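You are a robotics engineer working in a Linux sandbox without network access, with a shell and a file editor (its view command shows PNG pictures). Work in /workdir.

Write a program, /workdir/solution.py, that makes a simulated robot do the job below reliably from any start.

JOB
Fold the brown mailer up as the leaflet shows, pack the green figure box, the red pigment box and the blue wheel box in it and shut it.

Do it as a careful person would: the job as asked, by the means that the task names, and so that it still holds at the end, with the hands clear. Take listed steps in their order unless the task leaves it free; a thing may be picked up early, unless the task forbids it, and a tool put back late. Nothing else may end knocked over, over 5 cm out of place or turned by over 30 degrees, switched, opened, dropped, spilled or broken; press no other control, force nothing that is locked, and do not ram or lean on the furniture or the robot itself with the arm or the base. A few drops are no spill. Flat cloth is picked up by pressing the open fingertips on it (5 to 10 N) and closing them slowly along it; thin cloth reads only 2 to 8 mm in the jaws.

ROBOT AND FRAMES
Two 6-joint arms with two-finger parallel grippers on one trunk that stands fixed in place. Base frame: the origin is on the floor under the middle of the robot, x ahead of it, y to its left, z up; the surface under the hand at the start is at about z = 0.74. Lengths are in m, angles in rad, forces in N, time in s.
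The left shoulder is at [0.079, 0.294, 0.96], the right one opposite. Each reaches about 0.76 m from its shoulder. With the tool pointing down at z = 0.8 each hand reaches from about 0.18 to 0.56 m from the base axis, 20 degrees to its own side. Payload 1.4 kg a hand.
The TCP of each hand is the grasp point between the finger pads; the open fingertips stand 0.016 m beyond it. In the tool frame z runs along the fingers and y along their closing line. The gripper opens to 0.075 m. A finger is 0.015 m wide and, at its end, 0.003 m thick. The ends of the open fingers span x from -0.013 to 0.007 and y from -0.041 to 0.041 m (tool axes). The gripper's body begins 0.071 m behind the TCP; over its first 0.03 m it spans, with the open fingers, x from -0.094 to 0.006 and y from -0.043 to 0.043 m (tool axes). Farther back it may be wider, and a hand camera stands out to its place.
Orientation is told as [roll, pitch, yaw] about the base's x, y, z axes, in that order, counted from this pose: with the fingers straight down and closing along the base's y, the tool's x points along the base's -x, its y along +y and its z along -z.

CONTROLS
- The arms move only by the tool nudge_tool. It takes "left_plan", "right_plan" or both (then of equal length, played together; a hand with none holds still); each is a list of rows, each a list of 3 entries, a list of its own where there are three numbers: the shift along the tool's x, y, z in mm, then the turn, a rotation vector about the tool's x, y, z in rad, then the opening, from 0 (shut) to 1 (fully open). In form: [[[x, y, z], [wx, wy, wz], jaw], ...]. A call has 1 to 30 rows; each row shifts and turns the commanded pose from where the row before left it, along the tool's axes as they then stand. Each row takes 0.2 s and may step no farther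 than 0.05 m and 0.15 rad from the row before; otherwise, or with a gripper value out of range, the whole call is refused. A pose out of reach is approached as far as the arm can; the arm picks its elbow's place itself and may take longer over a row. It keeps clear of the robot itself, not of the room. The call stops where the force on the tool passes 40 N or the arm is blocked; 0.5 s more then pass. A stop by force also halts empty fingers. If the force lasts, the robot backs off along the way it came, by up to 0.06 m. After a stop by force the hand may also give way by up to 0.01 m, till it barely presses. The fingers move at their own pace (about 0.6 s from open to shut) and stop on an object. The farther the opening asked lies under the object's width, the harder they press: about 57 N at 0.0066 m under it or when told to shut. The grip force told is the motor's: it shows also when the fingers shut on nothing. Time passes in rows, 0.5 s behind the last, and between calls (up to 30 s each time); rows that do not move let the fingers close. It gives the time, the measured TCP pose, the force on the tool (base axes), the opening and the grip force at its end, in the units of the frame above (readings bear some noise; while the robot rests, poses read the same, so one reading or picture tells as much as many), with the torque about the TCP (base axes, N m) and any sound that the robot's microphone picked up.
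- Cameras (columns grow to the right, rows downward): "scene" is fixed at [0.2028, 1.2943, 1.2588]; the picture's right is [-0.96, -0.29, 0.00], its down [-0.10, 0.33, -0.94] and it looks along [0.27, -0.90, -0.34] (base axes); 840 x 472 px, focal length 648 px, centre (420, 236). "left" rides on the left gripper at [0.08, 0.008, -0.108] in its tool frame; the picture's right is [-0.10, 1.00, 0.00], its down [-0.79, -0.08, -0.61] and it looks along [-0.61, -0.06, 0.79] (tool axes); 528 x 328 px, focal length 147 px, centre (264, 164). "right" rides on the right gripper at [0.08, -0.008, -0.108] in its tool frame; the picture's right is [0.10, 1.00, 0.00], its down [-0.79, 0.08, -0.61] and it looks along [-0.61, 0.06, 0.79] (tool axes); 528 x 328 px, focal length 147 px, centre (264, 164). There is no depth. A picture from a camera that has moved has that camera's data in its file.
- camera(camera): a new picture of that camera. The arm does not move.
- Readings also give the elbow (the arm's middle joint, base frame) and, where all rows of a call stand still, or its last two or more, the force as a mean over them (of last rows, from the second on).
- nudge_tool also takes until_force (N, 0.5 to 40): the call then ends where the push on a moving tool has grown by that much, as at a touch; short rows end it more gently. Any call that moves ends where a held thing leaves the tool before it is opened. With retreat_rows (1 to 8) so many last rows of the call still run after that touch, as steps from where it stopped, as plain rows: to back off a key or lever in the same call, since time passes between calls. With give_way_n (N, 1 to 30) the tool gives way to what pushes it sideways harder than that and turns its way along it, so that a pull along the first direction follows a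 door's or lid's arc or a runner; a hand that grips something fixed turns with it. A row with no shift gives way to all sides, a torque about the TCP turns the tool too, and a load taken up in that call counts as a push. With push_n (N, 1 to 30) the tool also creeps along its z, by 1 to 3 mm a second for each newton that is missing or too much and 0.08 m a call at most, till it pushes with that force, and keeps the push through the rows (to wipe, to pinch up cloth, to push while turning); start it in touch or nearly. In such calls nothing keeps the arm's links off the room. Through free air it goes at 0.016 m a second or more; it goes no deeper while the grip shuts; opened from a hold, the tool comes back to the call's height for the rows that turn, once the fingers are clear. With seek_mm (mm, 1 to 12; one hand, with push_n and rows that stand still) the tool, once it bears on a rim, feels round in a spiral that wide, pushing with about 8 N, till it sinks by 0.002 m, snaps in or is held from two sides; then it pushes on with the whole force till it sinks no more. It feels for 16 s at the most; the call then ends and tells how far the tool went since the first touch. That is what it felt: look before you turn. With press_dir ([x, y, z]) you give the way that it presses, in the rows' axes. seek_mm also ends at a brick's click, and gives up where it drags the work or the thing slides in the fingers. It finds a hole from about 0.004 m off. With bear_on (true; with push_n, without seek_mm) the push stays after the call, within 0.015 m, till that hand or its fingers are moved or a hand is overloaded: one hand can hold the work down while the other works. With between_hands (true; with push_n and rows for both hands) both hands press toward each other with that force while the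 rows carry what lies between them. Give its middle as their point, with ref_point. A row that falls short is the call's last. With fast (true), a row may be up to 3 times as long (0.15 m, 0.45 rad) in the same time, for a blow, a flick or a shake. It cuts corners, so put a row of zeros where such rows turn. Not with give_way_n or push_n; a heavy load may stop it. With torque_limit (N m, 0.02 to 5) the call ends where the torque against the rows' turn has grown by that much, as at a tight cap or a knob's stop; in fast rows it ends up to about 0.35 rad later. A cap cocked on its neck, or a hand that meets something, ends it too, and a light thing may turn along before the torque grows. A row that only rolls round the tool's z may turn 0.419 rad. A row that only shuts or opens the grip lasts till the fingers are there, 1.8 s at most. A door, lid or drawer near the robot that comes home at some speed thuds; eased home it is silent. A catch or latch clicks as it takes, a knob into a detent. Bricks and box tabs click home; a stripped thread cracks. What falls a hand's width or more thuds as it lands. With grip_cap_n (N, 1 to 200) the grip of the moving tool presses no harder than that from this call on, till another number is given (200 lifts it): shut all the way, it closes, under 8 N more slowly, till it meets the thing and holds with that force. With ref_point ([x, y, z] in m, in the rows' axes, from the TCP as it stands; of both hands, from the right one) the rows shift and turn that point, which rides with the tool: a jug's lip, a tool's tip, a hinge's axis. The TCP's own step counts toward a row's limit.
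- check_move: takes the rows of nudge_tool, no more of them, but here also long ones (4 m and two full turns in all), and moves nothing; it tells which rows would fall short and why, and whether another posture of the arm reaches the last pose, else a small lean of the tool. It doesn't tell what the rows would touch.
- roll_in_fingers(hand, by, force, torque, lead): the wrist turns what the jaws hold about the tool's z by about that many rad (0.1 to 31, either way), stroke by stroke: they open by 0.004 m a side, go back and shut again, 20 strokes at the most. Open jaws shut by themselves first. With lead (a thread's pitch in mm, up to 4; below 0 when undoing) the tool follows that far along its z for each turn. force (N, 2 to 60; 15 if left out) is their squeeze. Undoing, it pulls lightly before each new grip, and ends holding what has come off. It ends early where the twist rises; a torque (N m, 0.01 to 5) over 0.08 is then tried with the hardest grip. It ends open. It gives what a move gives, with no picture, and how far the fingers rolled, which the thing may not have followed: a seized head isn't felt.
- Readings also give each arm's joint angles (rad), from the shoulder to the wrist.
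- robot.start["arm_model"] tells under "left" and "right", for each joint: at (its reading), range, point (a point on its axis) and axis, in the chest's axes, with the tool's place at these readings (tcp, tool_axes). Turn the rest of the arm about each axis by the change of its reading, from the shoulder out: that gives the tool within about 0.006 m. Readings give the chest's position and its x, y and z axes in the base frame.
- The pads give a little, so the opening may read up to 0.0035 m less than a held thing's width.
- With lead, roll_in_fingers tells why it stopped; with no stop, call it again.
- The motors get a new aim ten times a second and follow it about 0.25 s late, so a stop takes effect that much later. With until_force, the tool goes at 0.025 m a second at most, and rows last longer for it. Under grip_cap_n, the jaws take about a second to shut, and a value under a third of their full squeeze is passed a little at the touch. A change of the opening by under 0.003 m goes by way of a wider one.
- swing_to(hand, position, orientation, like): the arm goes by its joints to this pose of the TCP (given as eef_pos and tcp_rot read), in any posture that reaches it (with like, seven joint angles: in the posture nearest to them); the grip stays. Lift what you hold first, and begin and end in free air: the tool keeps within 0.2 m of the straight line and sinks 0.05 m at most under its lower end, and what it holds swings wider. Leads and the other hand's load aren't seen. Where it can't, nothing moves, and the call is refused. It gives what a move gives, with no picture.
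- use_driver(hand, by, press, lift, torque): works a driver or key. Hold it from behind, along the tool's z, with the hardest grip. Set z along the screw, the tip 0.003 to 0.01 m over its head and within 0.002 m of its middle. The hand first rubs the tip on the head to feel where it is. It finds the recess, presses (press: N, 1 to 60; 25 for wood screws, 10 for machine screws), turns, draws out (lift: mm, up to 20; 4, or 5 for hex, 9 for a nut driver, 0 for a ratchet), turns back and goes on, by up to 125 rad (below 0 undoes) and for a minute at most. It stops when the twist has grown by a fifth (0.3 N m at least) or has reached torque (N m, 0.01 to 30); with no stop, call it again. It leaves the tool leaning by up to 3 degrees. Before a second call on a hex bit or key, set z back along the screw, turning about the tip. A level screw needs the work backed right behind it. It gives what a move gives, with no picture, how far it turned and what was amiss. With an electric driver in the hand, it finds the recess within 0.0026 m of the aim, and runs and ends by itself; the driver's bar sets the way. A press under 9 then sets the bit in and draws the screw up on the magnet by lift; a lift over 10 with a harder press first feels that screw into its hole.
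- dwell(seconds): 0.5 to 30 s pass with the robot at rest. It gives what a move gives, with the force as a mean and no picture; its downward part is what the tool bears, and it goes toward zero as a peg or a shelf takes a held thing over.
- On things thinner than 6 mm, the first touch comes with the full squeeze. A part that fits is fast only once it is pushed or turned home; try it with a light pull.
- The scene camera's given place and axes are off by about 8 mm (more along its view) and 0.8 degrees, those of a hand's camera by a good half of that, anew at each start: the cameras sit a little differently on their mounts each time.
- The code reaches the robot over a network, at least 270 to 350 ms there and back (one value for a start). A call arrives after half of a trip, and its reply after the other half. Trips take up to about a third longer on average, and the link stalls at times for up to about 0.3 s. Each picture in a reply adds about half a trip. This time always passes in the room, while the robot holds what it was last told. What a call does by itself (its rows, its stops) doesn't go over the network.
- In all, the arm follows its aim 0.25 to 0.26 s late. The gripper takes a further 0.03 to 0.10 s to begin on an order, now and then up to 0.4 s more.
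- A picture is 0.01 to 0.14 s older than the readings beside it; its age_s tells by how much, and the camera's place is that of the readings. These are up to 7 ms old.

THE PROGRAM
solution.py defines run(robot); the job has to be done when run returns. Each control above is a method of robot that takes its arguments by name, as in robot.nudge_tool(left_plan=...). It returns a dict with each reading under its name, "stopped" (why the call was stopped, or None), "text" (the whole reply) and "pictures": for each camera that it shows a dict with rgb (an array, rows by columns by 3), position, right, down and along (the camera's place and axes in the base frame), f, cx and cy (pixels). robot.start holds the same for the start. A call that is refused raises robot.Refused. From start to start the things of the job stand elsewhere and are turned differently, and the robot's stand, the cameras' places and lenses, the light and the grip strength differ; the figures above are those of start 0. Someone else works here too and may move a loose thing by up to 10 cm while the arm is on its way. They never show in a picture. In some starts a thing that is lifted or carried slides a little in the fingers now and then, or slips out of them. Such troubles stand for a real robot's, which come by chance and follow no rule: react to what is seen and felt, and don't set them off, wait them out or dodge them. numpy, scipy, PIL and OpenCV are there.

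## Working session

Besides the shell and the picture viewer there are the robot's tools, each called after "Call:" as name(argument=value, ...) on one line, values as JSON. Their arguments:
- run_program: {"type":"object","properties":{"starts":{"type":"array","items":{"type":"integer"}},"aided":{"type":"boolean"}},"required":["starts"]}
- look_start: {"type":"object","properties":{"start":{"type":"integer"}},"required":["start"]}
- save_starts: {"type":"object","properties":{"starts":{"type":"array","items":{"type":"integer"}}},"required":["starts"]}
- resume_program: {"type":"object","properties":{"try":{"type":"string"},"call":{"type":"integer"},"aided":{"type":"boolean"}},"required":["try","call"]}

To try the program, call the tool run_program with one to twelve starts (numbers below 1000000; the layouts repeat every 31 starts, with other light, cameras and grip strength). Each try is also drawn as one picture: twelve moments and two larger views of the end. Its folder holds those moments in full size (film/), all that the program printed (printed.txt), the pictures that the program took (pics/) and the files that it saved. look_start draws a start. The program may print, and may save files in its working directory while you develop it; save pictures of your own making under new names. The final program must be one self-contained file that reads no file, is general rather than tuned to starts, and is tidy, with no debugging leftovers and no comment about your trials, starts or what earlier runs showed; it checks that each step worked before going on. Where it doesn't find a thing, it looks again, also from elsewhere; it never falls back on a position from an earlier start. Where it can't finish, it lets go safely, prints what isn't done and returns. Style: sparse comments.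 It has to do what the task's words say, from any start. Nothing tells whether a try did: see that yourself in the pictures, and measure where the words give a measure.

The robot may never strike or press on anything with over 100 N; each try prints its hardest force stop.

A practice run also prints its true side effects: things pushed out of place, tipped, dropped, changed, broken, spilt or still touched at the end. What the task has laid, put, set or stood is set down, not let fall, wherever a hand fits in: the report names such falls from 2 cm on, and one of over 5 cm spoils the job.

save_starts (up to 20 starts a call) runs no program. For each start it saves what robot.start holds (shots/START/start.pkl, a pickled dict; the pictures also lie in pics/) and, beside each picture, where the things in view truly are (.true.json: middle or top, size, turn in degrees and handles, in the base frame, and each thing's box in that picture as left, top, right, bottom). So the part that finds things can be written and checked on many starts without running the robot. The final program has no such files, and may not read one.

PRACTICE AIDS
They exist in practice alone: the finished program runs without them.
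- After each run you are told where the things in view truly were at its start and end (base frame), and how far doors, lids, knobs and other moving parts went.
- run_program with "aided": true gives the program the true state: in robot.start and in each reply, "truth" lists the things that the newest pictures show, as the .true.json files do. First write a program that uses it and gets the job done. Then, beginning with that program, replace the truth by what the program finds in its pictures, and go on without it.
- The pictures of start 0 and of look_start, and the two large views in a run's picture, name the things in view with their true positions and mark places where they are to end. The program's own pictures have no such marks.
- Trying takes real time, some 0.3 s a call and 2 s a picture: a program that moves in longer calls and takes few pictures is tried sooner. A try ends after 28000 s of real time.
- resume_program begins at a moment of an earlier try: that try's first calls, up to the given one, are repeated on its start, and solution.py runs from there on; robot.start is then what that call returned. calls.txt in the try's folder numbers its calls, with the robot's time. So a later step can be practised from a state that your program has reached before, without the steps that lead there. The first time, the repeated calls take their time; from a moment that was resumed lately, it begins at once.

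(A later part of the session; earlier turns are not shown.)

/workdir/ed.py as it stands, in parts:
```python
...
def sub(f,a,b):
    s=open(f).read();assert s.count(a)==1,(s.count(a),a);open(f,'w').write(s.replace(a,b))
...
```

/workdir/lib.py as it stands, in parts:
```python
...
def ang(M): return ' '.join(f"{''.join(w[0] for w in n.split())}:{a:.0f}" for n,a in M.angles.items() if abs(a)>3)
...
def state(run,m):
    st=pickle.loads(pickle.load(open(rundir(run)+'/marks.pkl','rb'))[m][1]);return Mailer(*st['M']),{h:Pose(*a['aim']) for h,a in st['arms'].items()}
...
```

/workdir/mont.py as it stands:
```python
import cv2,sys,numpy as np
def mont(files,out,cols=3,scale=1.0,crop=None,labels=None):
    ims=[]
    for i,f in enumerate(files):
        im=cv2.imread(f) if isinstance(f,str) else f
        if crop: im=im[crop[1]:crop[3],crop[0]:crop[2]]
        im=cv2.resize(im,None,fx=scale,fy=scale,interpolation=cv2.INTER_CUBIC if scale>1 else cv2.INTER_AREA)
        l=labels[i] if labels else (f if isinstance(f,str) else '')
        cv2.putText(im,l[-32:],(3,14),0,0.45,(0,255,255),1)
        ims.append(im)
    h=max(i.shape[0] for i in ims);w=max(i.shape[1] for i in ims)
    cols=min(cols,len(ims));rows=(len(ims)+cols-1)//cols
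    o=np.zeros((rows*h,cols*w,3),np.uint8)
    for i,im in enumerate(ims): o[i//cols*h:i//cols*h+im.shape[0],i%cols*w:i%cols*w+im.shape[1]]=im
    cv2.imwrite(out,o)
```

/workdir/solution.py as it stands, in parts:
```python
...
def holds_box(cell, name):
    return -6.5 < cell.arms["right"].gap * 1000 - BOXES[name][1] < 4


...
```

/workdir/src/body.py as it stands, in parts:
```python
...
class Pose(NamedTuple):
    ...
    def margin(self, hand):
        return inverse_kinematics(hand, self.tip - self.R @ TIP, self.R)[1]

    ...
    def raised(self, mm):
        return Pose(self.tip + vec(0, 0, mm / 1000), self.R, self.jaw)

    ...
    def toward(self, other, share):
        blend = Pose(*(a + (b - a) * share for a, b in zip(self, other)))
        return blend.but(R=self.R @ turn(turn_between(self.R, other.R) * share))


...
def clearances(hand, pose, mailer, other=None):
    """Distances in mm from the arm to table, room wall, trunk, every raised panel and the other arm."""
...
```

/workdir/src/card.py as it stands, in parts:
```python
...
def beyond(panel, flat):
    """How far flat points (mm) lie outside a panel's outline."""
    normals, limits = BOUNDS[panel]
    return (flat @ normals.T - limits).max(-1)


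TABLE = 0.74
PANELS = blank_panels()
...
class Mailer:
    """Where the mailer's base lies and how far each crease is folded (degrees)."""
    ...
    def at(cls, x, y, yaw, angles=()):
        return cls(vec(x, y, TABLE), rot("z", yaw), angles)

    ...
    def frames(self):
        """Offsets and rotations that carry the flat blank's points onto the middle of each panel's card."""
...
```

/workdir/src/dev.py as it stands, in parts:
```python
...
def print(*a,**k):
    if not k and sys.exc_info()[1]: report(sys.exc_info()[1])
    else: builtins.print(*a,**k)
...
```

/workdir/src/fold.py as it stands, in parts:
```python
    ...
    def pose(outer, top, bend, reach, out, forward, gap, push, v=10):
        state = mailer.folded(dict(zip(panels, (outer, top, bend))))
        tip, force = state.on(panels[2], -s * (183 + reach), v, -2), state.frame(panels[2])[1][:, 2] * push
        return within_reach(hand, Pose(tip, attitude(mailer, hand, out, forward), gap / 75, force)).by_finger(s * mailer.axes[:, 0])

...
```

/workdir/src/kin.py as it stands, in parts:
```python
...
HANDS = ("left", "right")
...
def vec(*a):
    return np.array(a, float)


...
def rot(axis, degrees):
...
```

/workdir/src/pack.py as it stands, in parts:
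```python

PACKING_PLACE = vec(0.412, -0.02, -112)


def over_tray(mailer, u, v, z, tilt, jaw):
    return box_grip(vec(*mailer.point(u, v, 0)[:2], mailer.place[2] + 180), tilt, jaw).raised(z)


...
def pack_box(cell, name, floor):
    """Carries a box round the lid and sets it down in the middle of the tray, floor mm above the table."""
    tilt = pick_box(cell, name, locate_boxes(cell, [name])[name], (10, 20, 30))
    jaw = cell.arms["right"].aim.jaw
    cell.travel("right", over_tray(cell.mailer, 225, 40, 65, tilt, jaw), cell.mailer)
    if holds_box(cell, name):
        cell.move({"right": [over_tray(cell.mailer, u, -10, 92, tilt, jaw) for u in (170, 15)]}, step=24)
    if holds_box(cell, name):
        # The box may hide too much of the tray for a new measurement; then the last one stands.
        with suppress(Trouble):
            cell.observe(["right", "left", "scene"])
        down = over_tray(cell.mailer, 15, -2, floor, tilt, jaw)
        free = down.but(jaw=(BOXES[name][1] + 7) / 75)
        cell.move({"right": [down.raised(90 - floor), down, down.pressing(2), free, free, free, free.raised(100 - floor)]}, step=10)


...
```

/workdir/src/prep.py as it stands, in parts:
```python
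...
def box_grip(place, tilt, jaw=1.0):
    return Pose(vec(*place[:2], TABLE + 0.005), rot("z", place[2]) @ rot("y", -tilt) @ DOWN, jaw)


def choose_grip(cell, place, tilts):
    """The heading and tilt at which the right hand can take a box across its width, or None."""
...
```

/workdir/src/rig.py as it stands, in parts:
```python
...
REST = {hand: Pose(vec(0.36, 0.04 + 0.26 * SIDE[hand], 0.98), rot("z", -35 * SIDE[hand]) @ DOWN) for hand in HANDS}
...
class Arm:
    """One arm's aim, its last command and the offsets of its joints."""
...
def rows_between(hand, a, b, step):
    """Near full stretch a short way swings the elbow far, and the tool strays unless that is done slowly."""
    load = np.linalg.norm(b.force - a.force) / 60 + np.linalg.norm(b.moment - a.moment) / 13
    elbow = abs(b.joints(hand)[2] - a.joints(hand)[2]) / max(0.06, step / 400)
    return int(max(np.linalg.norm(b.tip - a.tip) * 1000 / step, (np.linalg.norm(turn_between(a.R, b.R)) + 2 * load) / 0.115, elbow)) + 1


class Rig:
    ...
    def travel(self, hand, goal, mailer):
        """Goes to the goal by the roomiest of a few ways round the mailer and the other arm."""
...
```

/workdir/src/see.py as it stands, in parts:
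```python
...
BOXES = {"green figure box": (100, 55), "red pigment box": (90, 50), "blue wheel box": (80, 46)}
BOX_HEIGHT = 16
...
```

```bash
cd /workdir && cat src/rig.py
```

```text
STIFFNESS = vec(80, 80, 80, 13, 13, 13)
PLAY = vec(0.003, 0.012, 0.007, 0.006, 0.006, 0.0045)
FLEX = vec(0, 0.0007, 0.0018, 0.006, 0, 0)
OTHER = {"left": "right", "right": "left"}
REST = {hand: Pose(vec(0.36, 0.04 + 0.26 * SIDE[hand], 0.98), rot("z", -35 * SIDE[hand]) @ DOWN) for hand in HANDS}


class Trouble(Exception):
    """A step did not go as planned."""


def weight_torques(hand, q):
    p, R, joints, axes = forward_kinematics(hand, q)
    masses = [(1.3, (joints[1] + joints[2]) / 2, 2), (1.0, (joints[2] + joints[3]) / 2, 3),
              (0.45, joints[4] + SIDE[hand] * axes[4] * 0.05, 4), (0.4, joints[4], 5),
              (0.6, joints[4] + R[:, 2] * 0.075, 6), (0.08, p + R @ vec(0.06, 0, -0.11), 6)]
    return sum(-9.8 * mass * np.cross(axes, at - joints)[:, 2] * (np.arange(6) < count) for mass, at, count in masses)


class Arm:
    """One arm's aim, its last command and the offsets of its joints."""

    def __init__(self, hand):
        self.hand, self.offsets, self.play, self.torques = hand, np.zeros(6), np.zeros(6), np.zeros(6)
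        self.q = self.gap = self.felt = self.aim = self.command = self.anchored = None

    def read(self, reply):
        R = Rot.from_euler("xyz", reply[self.hand + "_tcp_rot"]).as_matrix() @ DOWN
        self.q = inverse_kinematics(self.hand, vec(*reply[self.hand + "_eef_pos"]), R)[0]
        self.gap, self.felt = reply[self.hand + "_finger_gap"], vec(*reply[self.hand + "_wrist_force"])

    def skew(self, q):
        """True joint angles less the readings."""
        return self.offsets + FLEX * (weight_torques(self.hand, q) - self.torques)

    @property
    def pose(self):
        return Pose.of(self.hand, self.q + self.skew(self.q), min(self.gap / 0.075, 1.0))

    def recalibrate(self, offsets):
        self.aim = Pose.of(self.hand, self.aim.joints(self.hand) + offsets - self.offsets, self.aim.jaw)
        self.offsets = offsets

    def relax(self):
        self.torques, self.play = np.zeros(6), np.zeros(6)
        self.aim = self.pose.but(jaw=self.aim.jaw) if self.aim else self.pose
        self.command, self.anchored = forward_kinematics(self.hand, self.q)[:2], False

    def row_to(self, pose):
        """The row that takes the soft joints to this pose and lets them exert its load."""
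        q = pose.joints(self.hand)
        _, _, joints, axes = forward_kinematics(self.hand, q)
        self.torques = np.cross(axes, pose.tip - joints) @ pose.force + axes @ pose.moment
        self.play = np.clip(self.play + 2 * (q - self.aim.joints(self.hand)), -PLAY, PLAY)
        (p, R), self.aim = self.command, pose
        self.command = forward_kinematics(self.hand, q - self.skew(q) + self.play + self.torques / STIFFNESS)[:2]
        return [((self.command[0] - p) @ R * 1000).tolist(), turn_between(R, self.command[1]).tolist(), float(np.clip(pose.jaw, 0, 1))]

    def retrace(self, before, poses, fell_short):
        """A call ends at a row that is out of reach, and unlike a stop it leaves the loads commanded."""
        self.aim, self.command, self.play = before
        for pose in poses[:-1]:
            self.row_to(pose)
        self.row_to(self.aim.toward(poses[-1], 0.5 if fell_short else 1))
        self.anchored = self.anchored and not fell_short
        if fell_short and np.linalg.norm(self.aim.force) < 0.5:
            self.relax()


def rows_between(hand, a, b, step):
    """Near full stretch a short way swings the elbow far, and the tool strays unless that is done slowly."""
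    load = np.linalg.norm(b.force - a.force) / 60 + np.linalg.norm(b.moment - a.moment) / 13
    elbow = abs(b.joints(hand)[2] - a.joints(hand)[2]) / max(0.06, step / 400)
    return int(max(np.linalg.norm(b.tip - a.tip) * 1000 / step, (np.linalg.norm(turn_between(a.R, b.R)) + 2 * load) / 0.115, elbow)) + 1


class Rig:
    """Both arms, moved in true coordinates."""

    def __init__(self, robot):
        self.robot, self.arms, self.clicks = robot, {hand: Arm(hand) for hand in HANDS}, 0
        self.read(robot.start)
        for arm in self.arms.values():
            arm.relax()

    def read(self, reply):
        self.clicks += str(reply.get("heard")).count("click")
        for arm in self.arms.values():
            arm.read(reply)

    def anchor(self, hand):
        """Gives the present command as an absolute one, since rows are only relative. Needs free air."""
        arm = self.arms[hand]
        if not arm.anchored:
            p, R = arm.command
            orientation = Rot.from_matrix(R @ DOWN).as_euler("xyz")
            self.read(self.robot.swing_to(hand=hand, position=p.tolist(), orientation=orientation.tolist()))
            arm.anchored = True

    def move(self, goals, step=30, patience=3, **options):
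        """Takes each named hand through its poses, in step with the other, by at most step mm a row."""
        goals = {hand: poses if isinstance(poses, list) else [poses] for hand, poses in goals.items()}
        paths = {hand: [self.arms[hand].aim] for hand in goals}
        for i in range(max(map(len, goals.values()))):
            legs = {hand: (paths[hand][-1], poses[min(i, len(poses) - 1)]) for hand, poses in goals.items()}
            count = max(rows_between(hand, a, b, step) for hand, (a, b) in legs.items())
            for hand, (a, b) in legs.items():
                paths[hand] += [a.toward(b, (k + 1) / count) for k in range(count)]
        for hand, path in paths.items():
            if min(pose.margin(hand) for pose in path[1:]) < min(0.03, path[0].margin(hand) - 0.01):
                raise Trouble(f"a pose is out of the {hand} arm's reach")
        for i in range(1, max(map(len, paths.values())), 30):
            before = {hand: (arm.aim, arm.command, arm.play) for hand, arm in self.arms.items()}
            plans = {hand + "_plan": [self.arms[hand].row_to(pose) for pose in path[i:i + 30]] for hand, path in paths.items()}
            reply = self.robot.nudge_tool(**plans, **options)
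            self.read(reply)
            if reply["stopped"]:
                aims = {hand: arm.aim for hand, arm in self.arms.items()}
                for arm in self.arms.values():
                    arm.relax()
                # Card that gives way between the jaws stops a call too; the callers check their holds themselves.
                loose = re.search(r"row (\d+).*left the tool", str(reply["stopped"]))
                if not (loose and patience):
                    raise Trouble(reply["stopped"])
                left = {hand: path[i + int(loose[1]):] or path[-1:] for hand, path in paths.items()}
                return self.move({**aims, **left}, step, patience - 1, **options)
            short = re.search(r"out of reach.*?row (\d+)", reply["text"])
            if short:
                done = i + int(short[1])
                for hand, path in paths.items():
                    self.arms[hand].retrace(before[hand], path[i:done], hand + " hand out of reach" in reply["text"])
                if patience:
                    left = {hand: path[done + (len(path) - done) // patience:] or path[-1:] for hand, path in paths.items()}
                    return self.move(left, step, patience - 1, **options)
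                if any(np.linalg.norm(self.arms[hand].pose.tip - path[-1].tip) > 0.02 for hand, path in paths.items()):
                    raise Trouble("an arm fell short")
                return

    def travel(self, hand, goal, mailer):
        """Goes to the goal by the roomiest of a few ways round the mailer and the other arm."""
        start, other = self.arms[hand].aim.raised(0), arm_points(OTHER[hand], self.arms[OTHER[hand]].aim)

        def room(pose):
            found = clearances(hand, pose, mailer, other)
            return {**found, "table": found["table"] - 18, "trunk": 4 * (found["trunk"] - 24)}

        def spare(pose):
            """Room beyond what is asked, which is less near an end of the way that is tight itself."""
            if pose.margin(hand) < 0.04:
                return -1000
            return min(gap - min(20, *(gaps[name] - 2 + 200 * (name in PANELS) * np.linalg.norm(pose.tip - tip) for tip, gaps in ends))
                       for name, gap in room(pose).items())

        def by_joints(stops):
            path = []
            for a, b in zip(stops, stops[1:]):
                qa, qb = a.joints(hand), b.joints(hand)
                shares = np.linspace(0, 1, int(max(rows_between(hand, a, b, 24), np.abs(qb - qa).max() / 0.1) * 1.1) + 2)[1:]
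                path += [Pose.of(hand, qa + (qb - qa) * k, a.jaw + (b.jaw - a.jaw) * k) for k in shares]
            return path

        elbow = forward_kinematics(hand, goal.joints(hand))[2][2]
        if elbow[1] < RIGHT_BOUND + 0.03:
            raise Trouble("the elbow would meet the room's wall")
        ends, best = [(pose.tip, room(pose)) for pose in (start, goal)], (-np.inf, [goal])
        for stops in ([], [start.backed(40), goal.backed(40)], [start.raised(50), goal.raised(50)],
                      [start.backed(60), goal.raised(60)], [start.raised(60), goal.backed(60)],
                      [start.raised(110), goal.raised(110)], [start.backed(90), goal.backed(90)],
                      [start.backed(70), REST[hand], goal.backed(70)], [start.raised(90), REST[hand], goal.raised(90)]):
            if best[0] < 0 and all(pose.margin(hand) > 0.04 for pose in stops + [goal]):
                path = by_joints([start] + stops + [goal])
                best = max(best, (min(map(spare, path)), path), key=lambda way: way[0])
        self.move({hand: best[1]}, step=42)
        self.anchor(hand)
```

```bash
cd /workdir && ls && cat ed.py && cat src/dev.py | head -120
```

```text
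bak
calls.py
chk.py
design.py
dry
dry.py
e1.py
ed.py
ev.py
evtuck.py
exp
fake.py
final
jumps.py
last.py
law.py
lg
lib.py
lq
mk
mont.py
old
parts
pics
pl.py
reachmap.py
runs
seq1
sh.py
shots
sim.py
sm
solution.py
src
start0
t1.py
t2.pkl
t2.py
t2_old.pkl
t3.py
t4.py
t5.py
tabs.py
tabs2.py
tabs3.py
tips.py
top.py
v
vis.py
x
import re
def sub(f,a,b):
    s=open(f).read();assert s.count(a)==1,(s.count(a),a);open(f,'w').write(s.replace(a,b))
def fn(f,name,text):
    """replace (or append) a top-level function"""
    s=open(f).read();m=re.search(rf'^def {name}\(.*?(?=^\S|\Z)',s[0:],re.S|re.M) if f'def {name}(' in s else None
    if m:
        i=m.start();j=re.search(r'\n\n\n(?=\S)|\Z',s[i:]).start()+i;s=s[:i]+text.strip('\n')+(s[j:] or '\n') if text else s[:i]+s[j+3:]
    else: s=s.rstrip('\n')+'\n\n\n'+text.strip('\n')+'\n'
    open(f,'w').write(s)
def put(f,text):
    for t in re.split(r'\n\n\n(?=def )',text.strip('\n')): fn(f,re.match(r'def (\w+)',t)[1],t)


import pickle, sys, time, traceback, base64
def fm(a,n=0): return ','.join(f'{x:.{n}f}' for x in a)
def short(n): return ''.join(w[0] for w in n.split())
class Spy:
    def __init__(s,robot):
        s.robot=robot;s.start=robot.start;s.Refused=robot.Refused;s.n=RESUME[0] if RESUME else 0;s.T={};s.at=dict.fromkeys(PANELS,-9);s.out=open('log.txt','w');s.marks={};s.views=[];s.calls=[];s.note(s.start);s.dry='hq' in robot.__dict__;s.cell=None;s.last={};s.quiet=0
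    def note(s,r):
        s.seen=[]
        for t in r.get('truth') or []: n=t['name'].replace('brown mailer ','');s.T[n]=t;s.at[n]=s.n;s.seen.append(n)
        s.t=r.get('t',getattr(s,'t',0))
    def say(s,*a): print(*a,file=s.out,flush=True)
    def truth(s):
        if s.dry: b=s.robot.d.body('brown mailer');R=b.xmat.reshape(3,3).copy();return Mailer(b.xpos-R[:,2]*.0014,R,{n:t['now'] for n,t in s.T.items() if 'now' in t})
        m=s.T.get('brown mailer');return m and Mailer.at(*m['centre'][:2],m['yaw'],{n:t['now'] for n,t in s.T.items() if 'now' in t})
    def changes(s):
        m=s.T.get('brown mailer');o=[]
        if not m: return ''
        now={short(n):vec(t['now']) for n,t in s.T.items() if 'now' in t};now['M']=vec(*vec(*m['centre'][:2])*1000,m['yaw'],m['tilt'])
        now.update({n[:3].upper():vec(*vec(*t['centre'])*1000,t['yaw'],t.get('tilt',0)) for n,t in s.T.items() if n in BOXES})
            if np.abs(v-s.last.get(k,0)).max()>1.9: s.last[k]=v;o.append(k+':'+fm(v))
        return ' '.join(o)
    def __getattr__(s,k):
        def call(**kw):
            r=getattr(s.robot,k)(**kw);s.n+=1;s.note(r)
            if k!='camera':
                s.calls.append((s.n,{k:v for k,v in r.items() if k!='pictures'},{h:tuple(a.aim) for h,a in s.cell.arms.items()}))
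                for l in r['text'].split('\n'):
                    if not l.startswith(('t:','left_','right_','chest','left joints','right joints','stops so far')) and 'as was asked' not in l: s.say(' TXT',l[:200])
            return r
        return call
def say(*a): spy.say(*a)
def mark(name):
    c=spy.cell;M=c.mailer
    st=dict(cell={k:v for k,v in c.__dict__.items() if k not in('robot','arms','mailer','picked_at')},M=M and (M.origin,M.axes,M.angles),arms={h:{**a.__dict__,'aim':tuple(a.aim)} for h,a in c.arms.items()},T=spy.T)
    spy.marks[name]=(spy.n,pickle.dumps(st));say('==',name,spy.n,f't{spy.t}')
    if spy.dry: pickle.dump((spy.robot.state(),spy.marks[name]),open(name+'.mark','wb'))
def digest(tag):
    T=spy.truth() or spy.cell.mailer
    if T: now={short(n):a for n,a in T.angles.items()};say('##',tag,fm(T.place*[1e3,1e3,1]),*[f'{k}:{a:.0f}' for k,a in now.items() if abs(a-spy.seen_angles.get(k,0))>3]);spy.seen_angles=now
def chain(c,first=0,last=99,tries=4):
    globals()['ATTEMPTS']=tries
    for i,(_,s) in list(enumerate(STEPS))[first:last]:
        ok=attempt(c,_,s);digest(i)
        if not ok: return say('## FAILED')
        mark(str(i+1))
import builtins
def print(*a,**k):
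    if not k and sys.exc_info()[1]: report(sys.exc_info()[1])
    else: builtins.print(*a,**k)
def report(e):
    say('TROUBLE',spy.n,str(e)[:90],*[f.name for f in traceback.extract_tb(e.__traceback__) if f.name not in('move','wrapped')][2:]);digest('t')
def marked(name):
    f=globals()[name]
    def wrapped(c,*a,**k):
        tag=name+''.join(x[0] for x in a if isinstance(x,str))
        while tag in spy.marks: tag+='+'
        mark(tag);return f(c,*a,**k)
    globals()[name]=wrapped
for _n in 'hold_back fold_ear raise_side hook_front roll_side take_stock hold_tuck bend_tuck'.split(): marked(_n)
Spy.seen_angles={}
def where():
    f=sys._getframe(2)
    while f.f_code.co_name in('travel','rest','move'): f=f.f_back
    return f.f_code.co_name[:12]
_move=Rig.move
def move(c,goals,*a,**k):
    tr=sys._getframe(1).f_code.co_name=='travel'
    if SPLIT and not tr and where() in SPLIT and any(isinstance(g,list) for g in goals.values()):
        G={h:g if isinstance(g,list) else [g] for h,g in goals.items()}
        for i in range(max(map(len,G.values()))): move(c,{h:g[min(i,len(g)-1)] for h,g in G.items()},*a,**k)
        return
    try: _move(c,goals,*a,**k)
    finally:
        ch=spy.changes();M=c.mailer
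        if M and (ch or not tr and not spy.quiet):
            say(where(),*[f"{h[0].upper()}{fm((a.pose.tip-M.origin)@M.axes*1000)} e{fm((a.pose.tip-a.aim.tip)@M.axes*1000)} F{fm(a.felt@M.axes)}"+(f" g{a.gap*1000:.2g}" if a.gap>.0003 else '') for h,a in c.arms.items() if h in goals],ch)
Rig.move=move
_picture=Cell.picture
def picture(c,name):
    if spy.dry: spy.camera(camera=name);return None
    v=_picture(c,name);M=c.mailer
    spy.views.append(dict(locked=set(c.locked),n=spy.n,fn=where(),T=dict(spy.T),seen=spy.seen,errors=c.errors,cov=c.covariance.copy(),M=M and (M.origin,M.axes,M.angles),v={**{k:x for k,x in v.__dict__.items() if k not in('log','hidden')}},arms={h:tuple(a.pose) for h,a in c.arms.items()}));return v
Cell.picture=picture
def dry_patches():
    G=globals()
    def fit(c,*a,**k): c.mailer=spy.truth();c.support=1;return 1
    Cell.fit=fit;Cell.scan=lambda *a,**k:None;G['find_blank']=lambda v:spy.truth();G['find_box']=lambda v,n,floor=0:vec(*spy.T[n]['centre'][:2],spy.T[n]['yaw'])
def check(c):
    T=spy.truth()
    if T and not spy.dry: say(' est-true',fm((c.mailer.place-T.place)*[1e3,1e3,1],1),*[f'{short(n)}{c.mailer.angles.get(n,0)-a:+.0f}' for n,a in T.angles.items() if abs(c.mailer.angles.get(n,0)-a)>5 and spy.at[n]>spy.n-3],f's{c.support:.2f}')
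_observe=Cell.observe;CHEAT=0
def observe(c,cams,*a,**k):
    _observe(c,cams,*a,**k);check(c)
    if not spy.dry: spy.views[-1]['obs']=(len(cams),a,{n:[m.__dict__ for m in x] if n=='options' else x for n,x in k.items()},where())
    if CHEAT and spy.truth(): c.mailer=c.mailer.folded({n:x for n,x in spy.truth().angles.items() if abs(x-c.mailer.angles.get(n,0))>8 and spy.at[n]>spy.n-len(cams)})
    return c.mailer
Cell.observe=observe
job=globals().get('run')
def run(robot):
    global spy
    spy=Spy(robot);c=spy.cell=Cell(spy)
    if spy.dry: dry_patches()
    st=getattr(robot,'botstate',None) if spy.dry else RESUME and base64.b64decode(RESUME[1])
    if st:
        st=pickle.loads(st);c.mailer=st['M'] and Mailer(*st['M']);spy.T={**st['T'],**spy.T};c.__dict__.update(st['cell'])
        for h,a in st['arms'].items(): c.arms[h].__dict__.update({**a,'aim':Pose(*a['aim'])})
        for h,a in st.get('aims',{}).items(): c.arms[h].row_to(Pose(*a))
    elif spy.dry: c.mailer=spy.truth()
    say('start',spy.changes())
    try: main(c)
    except (Trouble,robot.Refused) as e: say('TROUBLE',str(e)[:150],[f.name+':'+str(f.lineno) for f in traceback.extract_tb(e.__traceback__)][1:-2])
    except Exception: say(repr(sys.exc_info()[1]),[f.name+':'+str(f.lineno) for f in traceback.extract_tb(sys.exc_info()[2])][1:])
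    mark('end');pickle.dump(spy.marks,open('marks.pkl','wb'))
    if not spy.dry: pickle.dump(spy.views,open('views.pkl','wb'));pickle.dump(spy.calls,open('calls.pkl','wb'))
```

```bash
cd /workdir && cat src/body.py && sed -n 1,140p src/card.py
```

```text
TIP, PALM_EDGE, CAMERA_MOUNT = vec(0, 0, 0.016), vec(0.006, 0, -0.082), vec(0.06, 0, -0.136)
NONE = np.zeros(3)
TRUNK_FRONT, RIGHT_BOUND = 0.145, -0.41


class Pose(NamedTuple):
    """Fingertip position, tool axes, opening, and the force and moment that the hand is to exert."""
    tip: np.ndarray
    R: np.ndarray
    jaw: float = 0.0
    force: np.ndarray = NONE
    moment: np.ndarray = NONE

    @classmethod
    def of(cls, hand, q, jaw):
        p, R, _, _ = forward_kinematics(hand, q)
        return cls(p + R @ TIP, R, jaw)

    def joints(self, hand):
        return inverse_kinematics(hand, self.tip - self.R @ TIP, self.R)[0]

    def margin(self, hand):
        return inverse_kinematics(hand, self.tip - self.R @ TIP, self.R)[1]

    def but(self, **changes):
        return self._replace(**changes)

    def raised(self, mm):
        return Pose(self.tip + vec(0, 0, mm / 1000), self.R, self.jaw)

    def backed(self, mm):
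        return Pose(self.tip - self.R[:, 2] * mm / 1000, self.R, self.jaw)

    def pressing(self, push, at=NONE):
        """Bears down with the point at (tool axes, from the tip)."""
        return self.but(force=vec(0, 0, -push), moment=np.cross(self.R @ at, (0, 0, -push)))

    def by_finger(self, side):
        """Puts the tip of the finger that lies toward this side where the point between the tips was."""
        return self.but(tip=self.tip - self.R[:, 1] * np.sign(self.R[:, 1] @ side) * 0.0375 * self.jaw)

    def toward(self, other, share):
        blend = Pose(*(a + (b - a) * share for a, b in zip(self, other)))
        return blend.but(R=self.R @ turn(turn_between(self.R, other.R) * share))


def loft(*sections):
    """Points on the skin of a body given in mm by sections (z, x from, x to, y from, y to) in tool axes."""
    rings = []
    for a, b in zip(sections, sections[1:]):
        for z, x0, x1, y0, y1 in np.linspace(a, b, abs(b[0] - a[0]) // 10 + 2):
            xs, ys = (np.linspace(lo, hi, int((hi - lo) / 16) + 2) for lo, hi in ((x0, x1), (y0, y1)))
            rings += [(x, y, z) for x in xs for y in ys if x in (x0, x1) or y in (y0, y1)]
    return np.array(rings) / 1000


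FINGER = [loft((0, -5, 6, 0, 2), (-25, -27, 6, 0, 7.5), (-54, -56, 6, 0, 19)),
          loft((-54, -56, 6, 0, 19), (-66, -92, 6, 0, 23), (-75, -92, 6, 0, 23))]
PALM = loft((-75, -94, 6, -43, 43), (-100, -94, 6, -43, 43))
CAMERA = [loft((-135, -15, 80, -10, 10), (-148, -15, 80, -10, 10)),
          loft((-114, 82, 92, -19, 19), (-133, 68, 106, -19, 19), (-155, 82, 100, -19, 19))]


def arm_parts(hand, pose):
    """The arm as convex parts: points and the radius round them. The camera's two parts come last."""
    _, _, joints, axes = forward_kinematics(hand, pose.joints(hand))
    fingers = [(part + (0, 0.0375 * pose.jaw, 0)) * (1, s, 1) for part in FINGER for s in (1, -1)]
    links = [(joints[4], joints[4] + pose.R[:, 2] * 0.06, 0.031), (joints[3], joints[4], 0.036),
             (joints[4], joints[4] + SIDE[hand] * axes[4] * 0.065, 0.036), (joints[2], joints[3], 0.042)]
    return ([(np.linspace(a, b, 7), radius) for a, b, radius in links]
            + [(pose.tip + part @ pose.R.T, 0.0) for part in fingers + [PALM] + CAMERA])


def arm_points(hand, pose):
    parts = arm_parts(hand, pose)
    return np.vstack([points for points, _ in parts]), np.concatenate([[radius] * len(points) for points, radius in parts])


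def clearances(hand, pose, mailer, other=None):
    """Distances in mm from the arm to table, room wall, trunk, every raised panel and the other arm."""
    points, radii = arm_points(hand, pose)
    found = {"table": (points[:, 2] - radii).min() - TABLE, "room": (points[:, 1] - radii).min() - RIGHT_BOUND + 0.015,
             "trunk": (np.maximum(points[:, 0] - TRUNK_FRONT, points[:, 2] - 0.92) - radii).min() + 0.01}
    for i, (name, p, R) in enumerate(zip(PANELS, *mailer.frames()) if mailer else ()):
        if abs(R[2, 2]) < 0.997 or p[2] > TABLE + 0.015:
            local = (points - p) @ R
            found[name] = (np.hypot(np.maximum(beyond(i, local[:, :2] * 1000), 0) / 1000, local[:, 2]) - radii).min()
    if other is not None:
        found["other arm"] = (cdist(points[::2], other[0][::2]) - radii[::2, None] - other[1][::2]).min() - 0.02
    return {name: distance * 1000 for name, distance in found.items()}


def mirrored(points):
    return points + [(-u, v) for u, v in reversed(points)]


def blank_panels():
    """name: (parent, a point on the crease, direction away from it, outline); flat, in mm, u right, v to the lid."""
    panels = {
        "base": (None, (0, 0), (0, 1), mirrored([(103.2, -61.5), (103.2, 61.5)])),
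        "front wall": ("base", (0, -61.5), (0, -1), mirrored([(99.8, -134.3), (99.8, -61.5)])),
        "back wall": ("base", (0, 61.5), (0, 1), mirrored([(99.8, 61.5), (99.8, 134.3)])),
        "lid": ("back wall", (0, 134.3), (0, 1), mirrored([(92.5, 134.3), (92.5, 254.1)])),
        "tuck flap": ("lid", (0, 254.1), (0, 1), mirrored([(87, 254.1), (87, 302), (82, 315), (69, 320.6)])),
    }
    ear = [(0, 3), (52, 3), (57, 7), (57, 54), (31, 67.5), (0, 70)]
    wing = [(0, 2), (15, 5), (32, 15), (50, 34), (64, 53), (64, 89), (0, 113)]
    for side in HANDS:
        s = -SIDE[side]
        for name, parent, crease, outline in (
                ("front ear", "front wall", 99.8, [(a, -61.5 - b) for a, b in reversed(ear)]),
                ("back ear", "back wall", 99.8, [(a, 61.5 + b) for a, b in ear]),
                ("lid wing", "lid", 92.5, [(a, 134.3 + b) for a, b in wing]),
                ("outer wall", "base", 103.2, [(0, -62), (73, -62), (73, 62), (0, 62)]),
                ("wall top", side + " outer wall", 176.2, [(0, -58), (6.8, -58), (6.8, 58), (0, 58)]),
                ("inner wall", side + " wall top", 183.0, [(0, -58), (70.6, -55), (70.6, 55), (0, 58)])):
            points = [(s * (crease + a), b) for a, b in outline]
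            panels[f"{side} {name}"] = (parent, (s * crease, 0), (s, 0), points[::int(s)])
    return panels


def half_planes(outline):
    corners = np.array(outline, float)
    edges = np.roll(corners, -1, 0) - corners
    normals = edges[:, ::-1] * (1, -1) / np.linalg.norm(edges, axis=1)[:, None]
    return normals, (normals * corners).sum(1)


def beyond(panel, flat):
    """How far flat points (mm) lie outside a panel's outline."""
    normals, limits = BOUNDS[panel]
    return (flat @ normals.T - limits).max(-1)


TABLE = 0.74
PANELS = blank_panels()
BOUNDS = [half_planes(panel[3]) for panel in PANELS.values()]
CREASE_POINT = np.array([(*panel[1], 0) for panel in PANELS.values()]) / 1000
CREASE_AXIS = np.array([(dv, -du, 0) for _, _, (du, dv), _ in PANELS.values()], float)


class Mailer:
    """Where the mailer's base lies and how far each crease is folded (degrees)."""

    def __init__(self, origin, axes, angles=()):
        self.origin, self.axes, self.angles = origin, axes, {**dict.fromkeys(PANELS, 0.0), **dict(angles)}

    @classmethod
    def at(cls, x, y, yaw, angles=()):
        return cls(vec(x, y, TABLE), rot("z", yaw), angles)

    @property
    def place(self):
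        return vec(*self.origin[:2], np.degrees(np.arctan2(self.axes[1, 0], self.axes[0, 0])))

    def folded(self, angles):
        return Mailer(self.origin, self.axes, {**self.angles, **angles})

    def tilted(self, axis, degrees, about):
        axes = self.axes @ rot(axis, degrees)
        return Mailer(self.point(*about) - axes @ vec(*about) / 1000, axes, self.angles)

    def point(self, u, v, z):
        return self.origin + self.axes @ vec(u, v, z) / 1000

    def frames(self):
        """Offsets and rotations that carry the flat blank's points onto the middle of each panel's card."""
        found = {"base": (self.point(0, 0, 1.5), self.axes)}
        for name, (parent, (u, v), (du, dv), _) in list(PANELS.items())[1:]:
            p, R = found[name] = found[parent]
            angle = self.angles[name]
            if angle:
                turned = R @ (rot("x", dv * angle) if dv else rot("y", -du * angle))
                found[name] = p + (R - turned) @ vec(u, v, 0) / 1000, turned
        return tuple(np.array(part) for part in zip(*found.values()))

    def frame(self, panel):
        return tuple(part[list(PANELS).index(panel)] for part in self.frames())

    def on(self, panel, u, v, above=0.0):
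        p, R = self.frame(panel)
        return p + R @ vec(u, v, above) / 1000
```

```bash
cd /workdir && cat lib.py && grep -n "== 7" -A40 runs/142_start172/log.txt | grep -v 'out of reach' | cut -c1-170 | head -60
```

```text
import sys;sys.path.insert(0,"/workdir")
for f in open('/workdir/parts').read().split(): exec(compile(open(f'/workdir/src/{f}.py').read(),f'/workdir/src/{f}.py','exec'))
import pickle,glob,time,top
from mont import mont
np.set_printoptions(suppress=True,linewidth=190,precision=1)
def draw(v,M,reach=3,sc=1):
    im=v.rgb[...,::-1].copy();im[v.hidden>0]=im[v.hidden>0]//2+np.uint8([60,0,0]);im=cv2.resize(im,None,fx=sc,fy=sc);F=M.frames()
    pa,fl,px,out,w=match_edges(v,F,reach)
    for q,k in zip(v.project(carry(F,pa,fl)),w): cv2.circle(im,tuple(np.int32(((q+.5)*sc-.5)*8)),8,(0,255,0) if k else (0,0,255),-1,16,3)
    return im
class Shot:
    def __init__(s,n): s.start=top.start(n)
    def camera(s,camera): return s.start
def truecam(c,v,M):
    c.expect(M,.01,.01);c.fit([v],(30,20,12,8,5,3,3));return c.support
def rundir(run): return glob.glob(f'/workdir/runs/{run}*')[0]
def records(run): return pickle.load(open(rundir(run)+'/views.pkl','rb'))
def revive(r):
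    v=View.__new__(View);v.__dict__.update(r['v']);v.log=np.log(cv2.GaussianBlur(v.rgb.astype(np.float32),(0,0),.6)+6);v.hidden=np.zeros(v.rgb.shape[:2],np.uint8)
    for h,p in r['arms'].items(): v.hide_arm(h,Pose(*p))
    v.balance();m=r['T']['brown mailer'];v.T=Mailer.at(*m['centre'][:2],m['yaw'],{n:t['now'] for n,t in r['T'].items() if 'now' in t});v.M=r['M'] and Mailer(*r['M']);v.r=r;return v
def judge(M,h,p,o=None,ign=()):
    """worst of margin*100 and clearances"""
    if p.margin(h)<0: return round(p.margin(h)*100)-20,'reach'
    d=clearances(h,p,M,o and arm_points(OTHER[h],o));d={k:v for k,v in d.items() if not any(i in k for i in ign)};d['reach']=p.margin(h)*100;k=min(d,key=d.get);return round(d[k]),(''.join(w[0] for w in k.split()) if ' ' in k else k)
def observations(run,only=None):
    """(cell, views, args, kwargs, truth) for each observe call of a run; cell.picture replays"""
    R=records(run)
    for i,r in enumerate(R):
        if 'obs' in r and (not only or r['n'] in only):
            n,a,k,_=r['obs'];vs=[revive(x) for x in R[i-n+1:i+1]];c=Cell.__new__(Cell);c.errors,c.covariance,c.mailer=r['errors'],r['cov'].copy(),vs[0].M;c.picture={v.name:v for v in vs}.get
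            k={**k,**({'options':[Mailer(**m) for m in k['options']]} if 'options' in k else {})};yield c,vs,a,k,vs[-1].T
def tilt(M): return np.degrees(np.arccos(min(1,M.axes[2,2])))
def ang(M): return ' '.join(f"{''.join(w[0] for w in n.split())}:{a:.0f}" for n,a in M.angles.items() if abs(a)>3)
PN='hand wrist motor fore f1 f2 f3 f4 palm stalk cam'.split()
def near(a,b,n=1):
    """closest parts of left pose a and right pose b"""
    return sorted((round((cdist(x,y).min()-r-s)*1e3),PN[i],PN[j]) for i,(x,r) in enumerate(arm_parts('left',a)) for j,(y,s) in enumerate(arm_parts('right',b)))[:n]
def commanded(h,p):
    A=Arm(h);A.aim=p;A.command=(p.tip,p.R);A.row_to(p);return Pose(A.command[0]+A.command[1]@TIP,A.command[1],p.jaw)
def state(run,m):
    st=pickle.loads(pickle.load(open(rundir(run)+'/marks.pkl','rb'))[m][1]);return Mailer(*st['M']),{h:Pose(*a['aim']) for h,a in st['arms'].items()}
def top3(M,h,p,o=None,n=4):
    d=clearances(h,p,M,o and arm_points(OTHER[h],o));return ' '.join(f"{''.join(w[0] for w in k.split()) if ' ' in k else k[:3]}:{d[k]:.0f}" for k in sorted(d,key=d.get)[:n])+f' m{p.margin(h):.2f}'
195:== 7 386 t909.0
196- est-true 2.9,-4.5,-1.2 l-6 s0.72
197- est-true 3.4,-2.6,-1.4 l-6 s0.73
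198-close_on L-98,0,41 e2,0,-1 F0,-0,-1 g8.6 
199-carry_to L-59,7,41 e-2,1,-1 F-1,0,1 g8.6 M:414,-11,-109,0
200-hold_side L-102,2,43 e-2,2,1 F-1,-1,12 g8.6 
201-release L-100,-35,103 e-0,-0,1 F0,2,-1 g34 
202- est-true 3.4,-8.8,-1.1 l-6 rlw-5 s0.73
203-pick_box R235,248,50 e2,-3,-5 F-0,-0,-1 g54 GRE:574,-316,792,-178,1
204-pack_box R225,39,68 e-0,-1,-2 F1,-0,0 g54 M:394,0,-122,0 GRE:378,-233,809,-110,1
205-pack_box R18,-9,94 e3,1,-3 F2,-0,-1 g54 l:-26 M:425,181,-126,0 GRE:404,-24,834,-110,1
206- est-true 4.6,-3.3,-1.1 l-6 rlw-9 s0.71
207-pack_box R185,106,94 e3,2,-3 F2,0,-1 g54 
208-TROUBLE 418 a pose is out of the right arm's reach pack_box
209-## t 425,181,-126 l:-26
210-put_box_back R323,415,52 e3,0,-3 F1,-3,-1 g54 M:439,183,-120,0 GRE:576,-319,796,-179,0
211-put_box_back R322,416,3 e2,1,-2 F1,-2,-1 g75 GRE:578,-319,748,-179,0
212-release L-54,-150,297 e0,0,1 F0,1,1 
213-release R330,404,61 e3,-2,-3 F1,-1,0 g75 
214-== take_stock 426 t1012.5
215- est-true 4.1,-6.2,-0.7 l-7 tf+10 s0.77
216- est-true 8.3,-5.7,-0.4 l-6 s0.77
217- est-true 4.6,-8.5,-0.7 l-7 s0.76
218- est-true 9.1,-5.1,-0.6 l-5 s0.75
219- est-true 6.7,-4.0,-1.3 l-5 s0.74
220-close_on L-99,1,42 e1,1,0 F1,-1,0 g8.8 liw:96 M:440,185,-120,0
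221-carry_to L82,55,44 e-8,0,2 F-3,-1,5 g8.8 M:411,-5,-111,0
222-hold_side L-106,3,46 e-6,3,4 F-2,-0,12 g8.8 
223-release L-100,-35,103 e-0,-0,1 F-1,2,0 g34 
224- est-true 2.2,-9.2,-1.2 l-6 rlw-5 s0.71
225-pick_box R237,261,51 e0,-2,-4 F-1,-0,-0 g54 GRE:574,-320,795,-179,0
226-pack_box R222,45,70 e-3,5,0 F1,0,3 g54 l:-30 rlw:6 M:397,9,-122,0 GRE:375,-228,813,-111,2
227-pack_box R18,-10,95 e3,0,-2 F2,-1,-0 g54 l:-26 rlw:11 M:418,187,-123,0 GRE:399,-20,836,-111,1
228- est-true 5.0,-5.3,-1.4 l-6 rlw-10 s0.72
229-pack_box R188,97,95 e3,1,-2 F2,-1,-0 g54 
230-TROUBLE 476 a pose is out of the right arm's reach pack_box
231-## t 419,188,-123
232-put_box_back R347,410,50 e4,-0,-5 F0,-0,-0 g54 M:425,195,-120,0 GRE:574,-322,794,-179,1
233-put_box_back R347,410,3 e3,-0,-2 F1,-0,-0 g75 GRE:576,-323,748,-179,0
234-release L-62,-139,296 e-1,0,-0 F1,0,-1 
235-release R353,401,59 e4,-1,-5 F-0,0,0 g75 
```

```bash
cd /workdir && cat > t6.py <<'E'
from lib import *
M,A=state('142_start172','7')
M=Mailer.at(0.414,-0.011,-109,M.angles)
print(ang(M))
def boxpts(name):
    L,W=BOXES[name]
    return np.array([(x,y,z) for x in np.linspace(-L/2,L/2,9) for y in np.linspace(-W/2,W/2,5) for z in (-5,BOX_HEIGHT-5)])/1000
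def gap(pose,R0,pts):
    P=pose.tip+pts@(pose.R@R0).T
    best=(1e9,'')
    for i,(name,p,R) in enumerate(zip(PANELS,*M.frames())):
        if name=='base': continue
        l=(P-p)@R;best=min(best,(round(np.hypot(np.maximum(beyond(i,l[:,:2]*1000),0)/1000,l[:,2]).min()*1000),name))
    return best,round((P[:,2].min()-TABLE)*1000)
class C(Rig):
    def __init__(s,aim):
        s.arms={h:Arm(h) for h in HANDS};s.arms['left'].aim=REST['left'];s.arms['right'].aim=aim;s.path=[];s.mailer=M
    def anchor(s,h): pass
    def move(s,goals,step=30,**k):
        g=goals['right'];g=g if isinstance(g,list) else [g]
        for b in g:
            a=s.arms['right'].aim;n=rows_between('right',a,b,step);s.path+=[a.toward(b,(k+1)/n) for k in range(n)];s.arms['right'].aim=b
def old(c,tilt,jaw):
    c.travel("right", over_tray(M, 225, 40, 65, tilt, jaw), M)
    c.move({"right": [over_tray(M, u, -10, 92, tilt, jaw) for u in (170, 15)]}, step=24)
def new(c,tilt,jaw):
    c.travel("right", box_grip(vec(0.37, -0.3, 20), 24, jaw).raised(55), M)
    c.move({"right": over_tray(M, 230, 0, 65, 24, jaw)},step=24)
    c.move({"right": [over_tray(M, u, -10, 92, tilt, jaw) for u in (170, 15)]}, step=24)
print(BOXES,BOX_HEIGHT)
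name=list(BOXES)[0]
for pl in [(0.31,-.325,0),(0.36,-.325,0),(0.42,-.325,0),(0.5,-.325,0),(0.575,-.32,2),(0.63,-.325,0),(0.35,-.33,40),(0.35,-.33,-40),(.55,-.33,30),(.55,-.33,-30),(.4,-.35,80)]:
    c=C(REST['right']);g=choose_grip(c,vec(*pl),(10,20,30))
    if g is None: print(pl,None);continue
    h,t=g;o=[]
    for f in (old,new):
        p=box_grip(vec(*pl[:2],h),t,.6);c=C(p.raised(50));R0=p.R.T@rot('z',h)
        try: f(c,t,.6)
        except Trouble as e: o.append(str(e));continue
        G=[gap(q,R0,boxpts(name)) for q in c.path];cl=[clearances('right',q,M) for q in c.path]
        o.append((min(g[0] for g in G),min(g[1] for g in G),min((round(v),k) for d in cl for k,v in d.items()),round(min(q.margin('right') for q in c.path),2)))
    print(pl,h,t,*o)
E
python t6.py
```

```text
fw:84 bw:88 l:-34 lfe:90 lbe:90 low:90 lwt:82 liw:98 rfe:90 rbe:90 rlw:5 row:90 rwt:82 riw:97
{'green figure box': (100, 55), 'red pigment box': (90, 50), 'blue wheel box': (80, 46)} 16
(0.31, -0.325, 0) 0.0 10 ((17, 'right inner wall'), 63, (18, 'right lid wing'), np.float64(0.6)) ((17, 'right inner wall'), 43, (21, 'right inner wall'), np.float64(0.6))
(0.36, -0.325, 0) 0.0 10 ((17, 'right inner wall'), 63, (18, 'right lid wing'), np.float64(0.6)) ((17, 'right inner wall'), 43, (21, 'right inner wall'), np.float64(0.6))
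(0.42, -0.325, 0) 0.0 10 ((17, 'right inner wall'), 63, (18, 'right lid wing'), np.float64(0.6)) ((17, 'right inner wall'), 43, (21, 'right inner wall'), np.float64(0.6))
(0.5, -0.325, 0) 0.0 10 ((17, 'right inner wall'), 63, (18, 'right lid wing'), np.float64(0.6)) ((17, 'right inner wall'), 43, (21, 'right inner wall'), np.float64(0.6))
(0.575, -0.32, 2) 2.0 10 ((10, 'right lid wing'), 63, (18, 'right lid wing'), np.float64(0.17)) ((17, 'right inner wall'), 43, (21, 'right inner wall'), np.float64(0.25))
(0.63, -0.325, 0) 0.0 30 ((10, 'right lid wing'), 62, (19, 'right inner wall'), np.float64(0.57)) ((17, 'right inner wall'), 50, (19, 'right inner wall'), np.float64(0.67))
(0.35, -0.33, 40) 40.0 10 ((17, 'right inner wall'), 62, (-2, 'room'), np.float64(0.6)) ((17, 'right inner wall'), 43, (9, 'room'), np.float64(0.6))
(0.35, -0.33, -40) -40.0 10 ((17, 'right inner wall'), 63, (11, 'room'), np.float64(0.6)) ((17, 'right inner wall'), 43, (15, 'room'), np.float64(0.6))
(0.55, -0.33, 30) 30.0 10 ((10, 'right lid wing'), 62, (15, 'room'), np.float64(0.37)) ((17, 'right inner wall'), 43, (16, 'room'), np.float64(0.57))
(0.55, -0.33, -30) -30.0 10 ((17, 'right inner wall'), 63, (17, 'room'), np.float64(0.45)) ((17, 'right inner wall'), 43, (19, 'room'), np.float64(0.58))
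(0.4, -0.35, 80) 260.0 20 ((17, 'right inner wall'), 43, (12, 'room'), np.float64(0.48)) ((17, 'right inner wall'), 43, (10, 'room'), np.float64(0.48))
```

```bash
cd /workdir && python - <<'E'
from ed import *
sub('src/pack.py','''    cell.travel("right", over_tray(cell.mailer, 225, 40, 65, tilt, jaw), cell.mailer)
    if holds_box(cell, name):
        cell.move({"right": [over_tray(cell.mailer, u, -10, 92, tilt, jaw) for u in (170, 15)]}, step=24)
''','''    cell.travel("right", box_grip(PAST_THE_WING, 24, jaw).raised(55), cell.mailer)
    cell.move({"right": over_tray(cell.mailer, 230, 0, 65, 24, jaw)}, step=24)
    if holds_box(cell, name):
        cell.move({"right": [over_tray(cell.mailer, u, -10, 92, tilt, jaw) for u in (170, 15)]}, step=24)
''')
sub('src/pack.py','PACKING_PLACE = vec(0.412, -0.02, -112)\n','PACKING_PLACE, PAST_THE_WING = vec(0.412, -0.02, -112), vec(0.37, -0.3, 20)\n')
E
./final && python -c "import solution" && wc solution.py && python -m pyflakes solution.py 2>/dev/null | head; grep -n "truth\|pickle\|open(" solution.py | head
```

```text
 1767 10885 87695 solution.py
```

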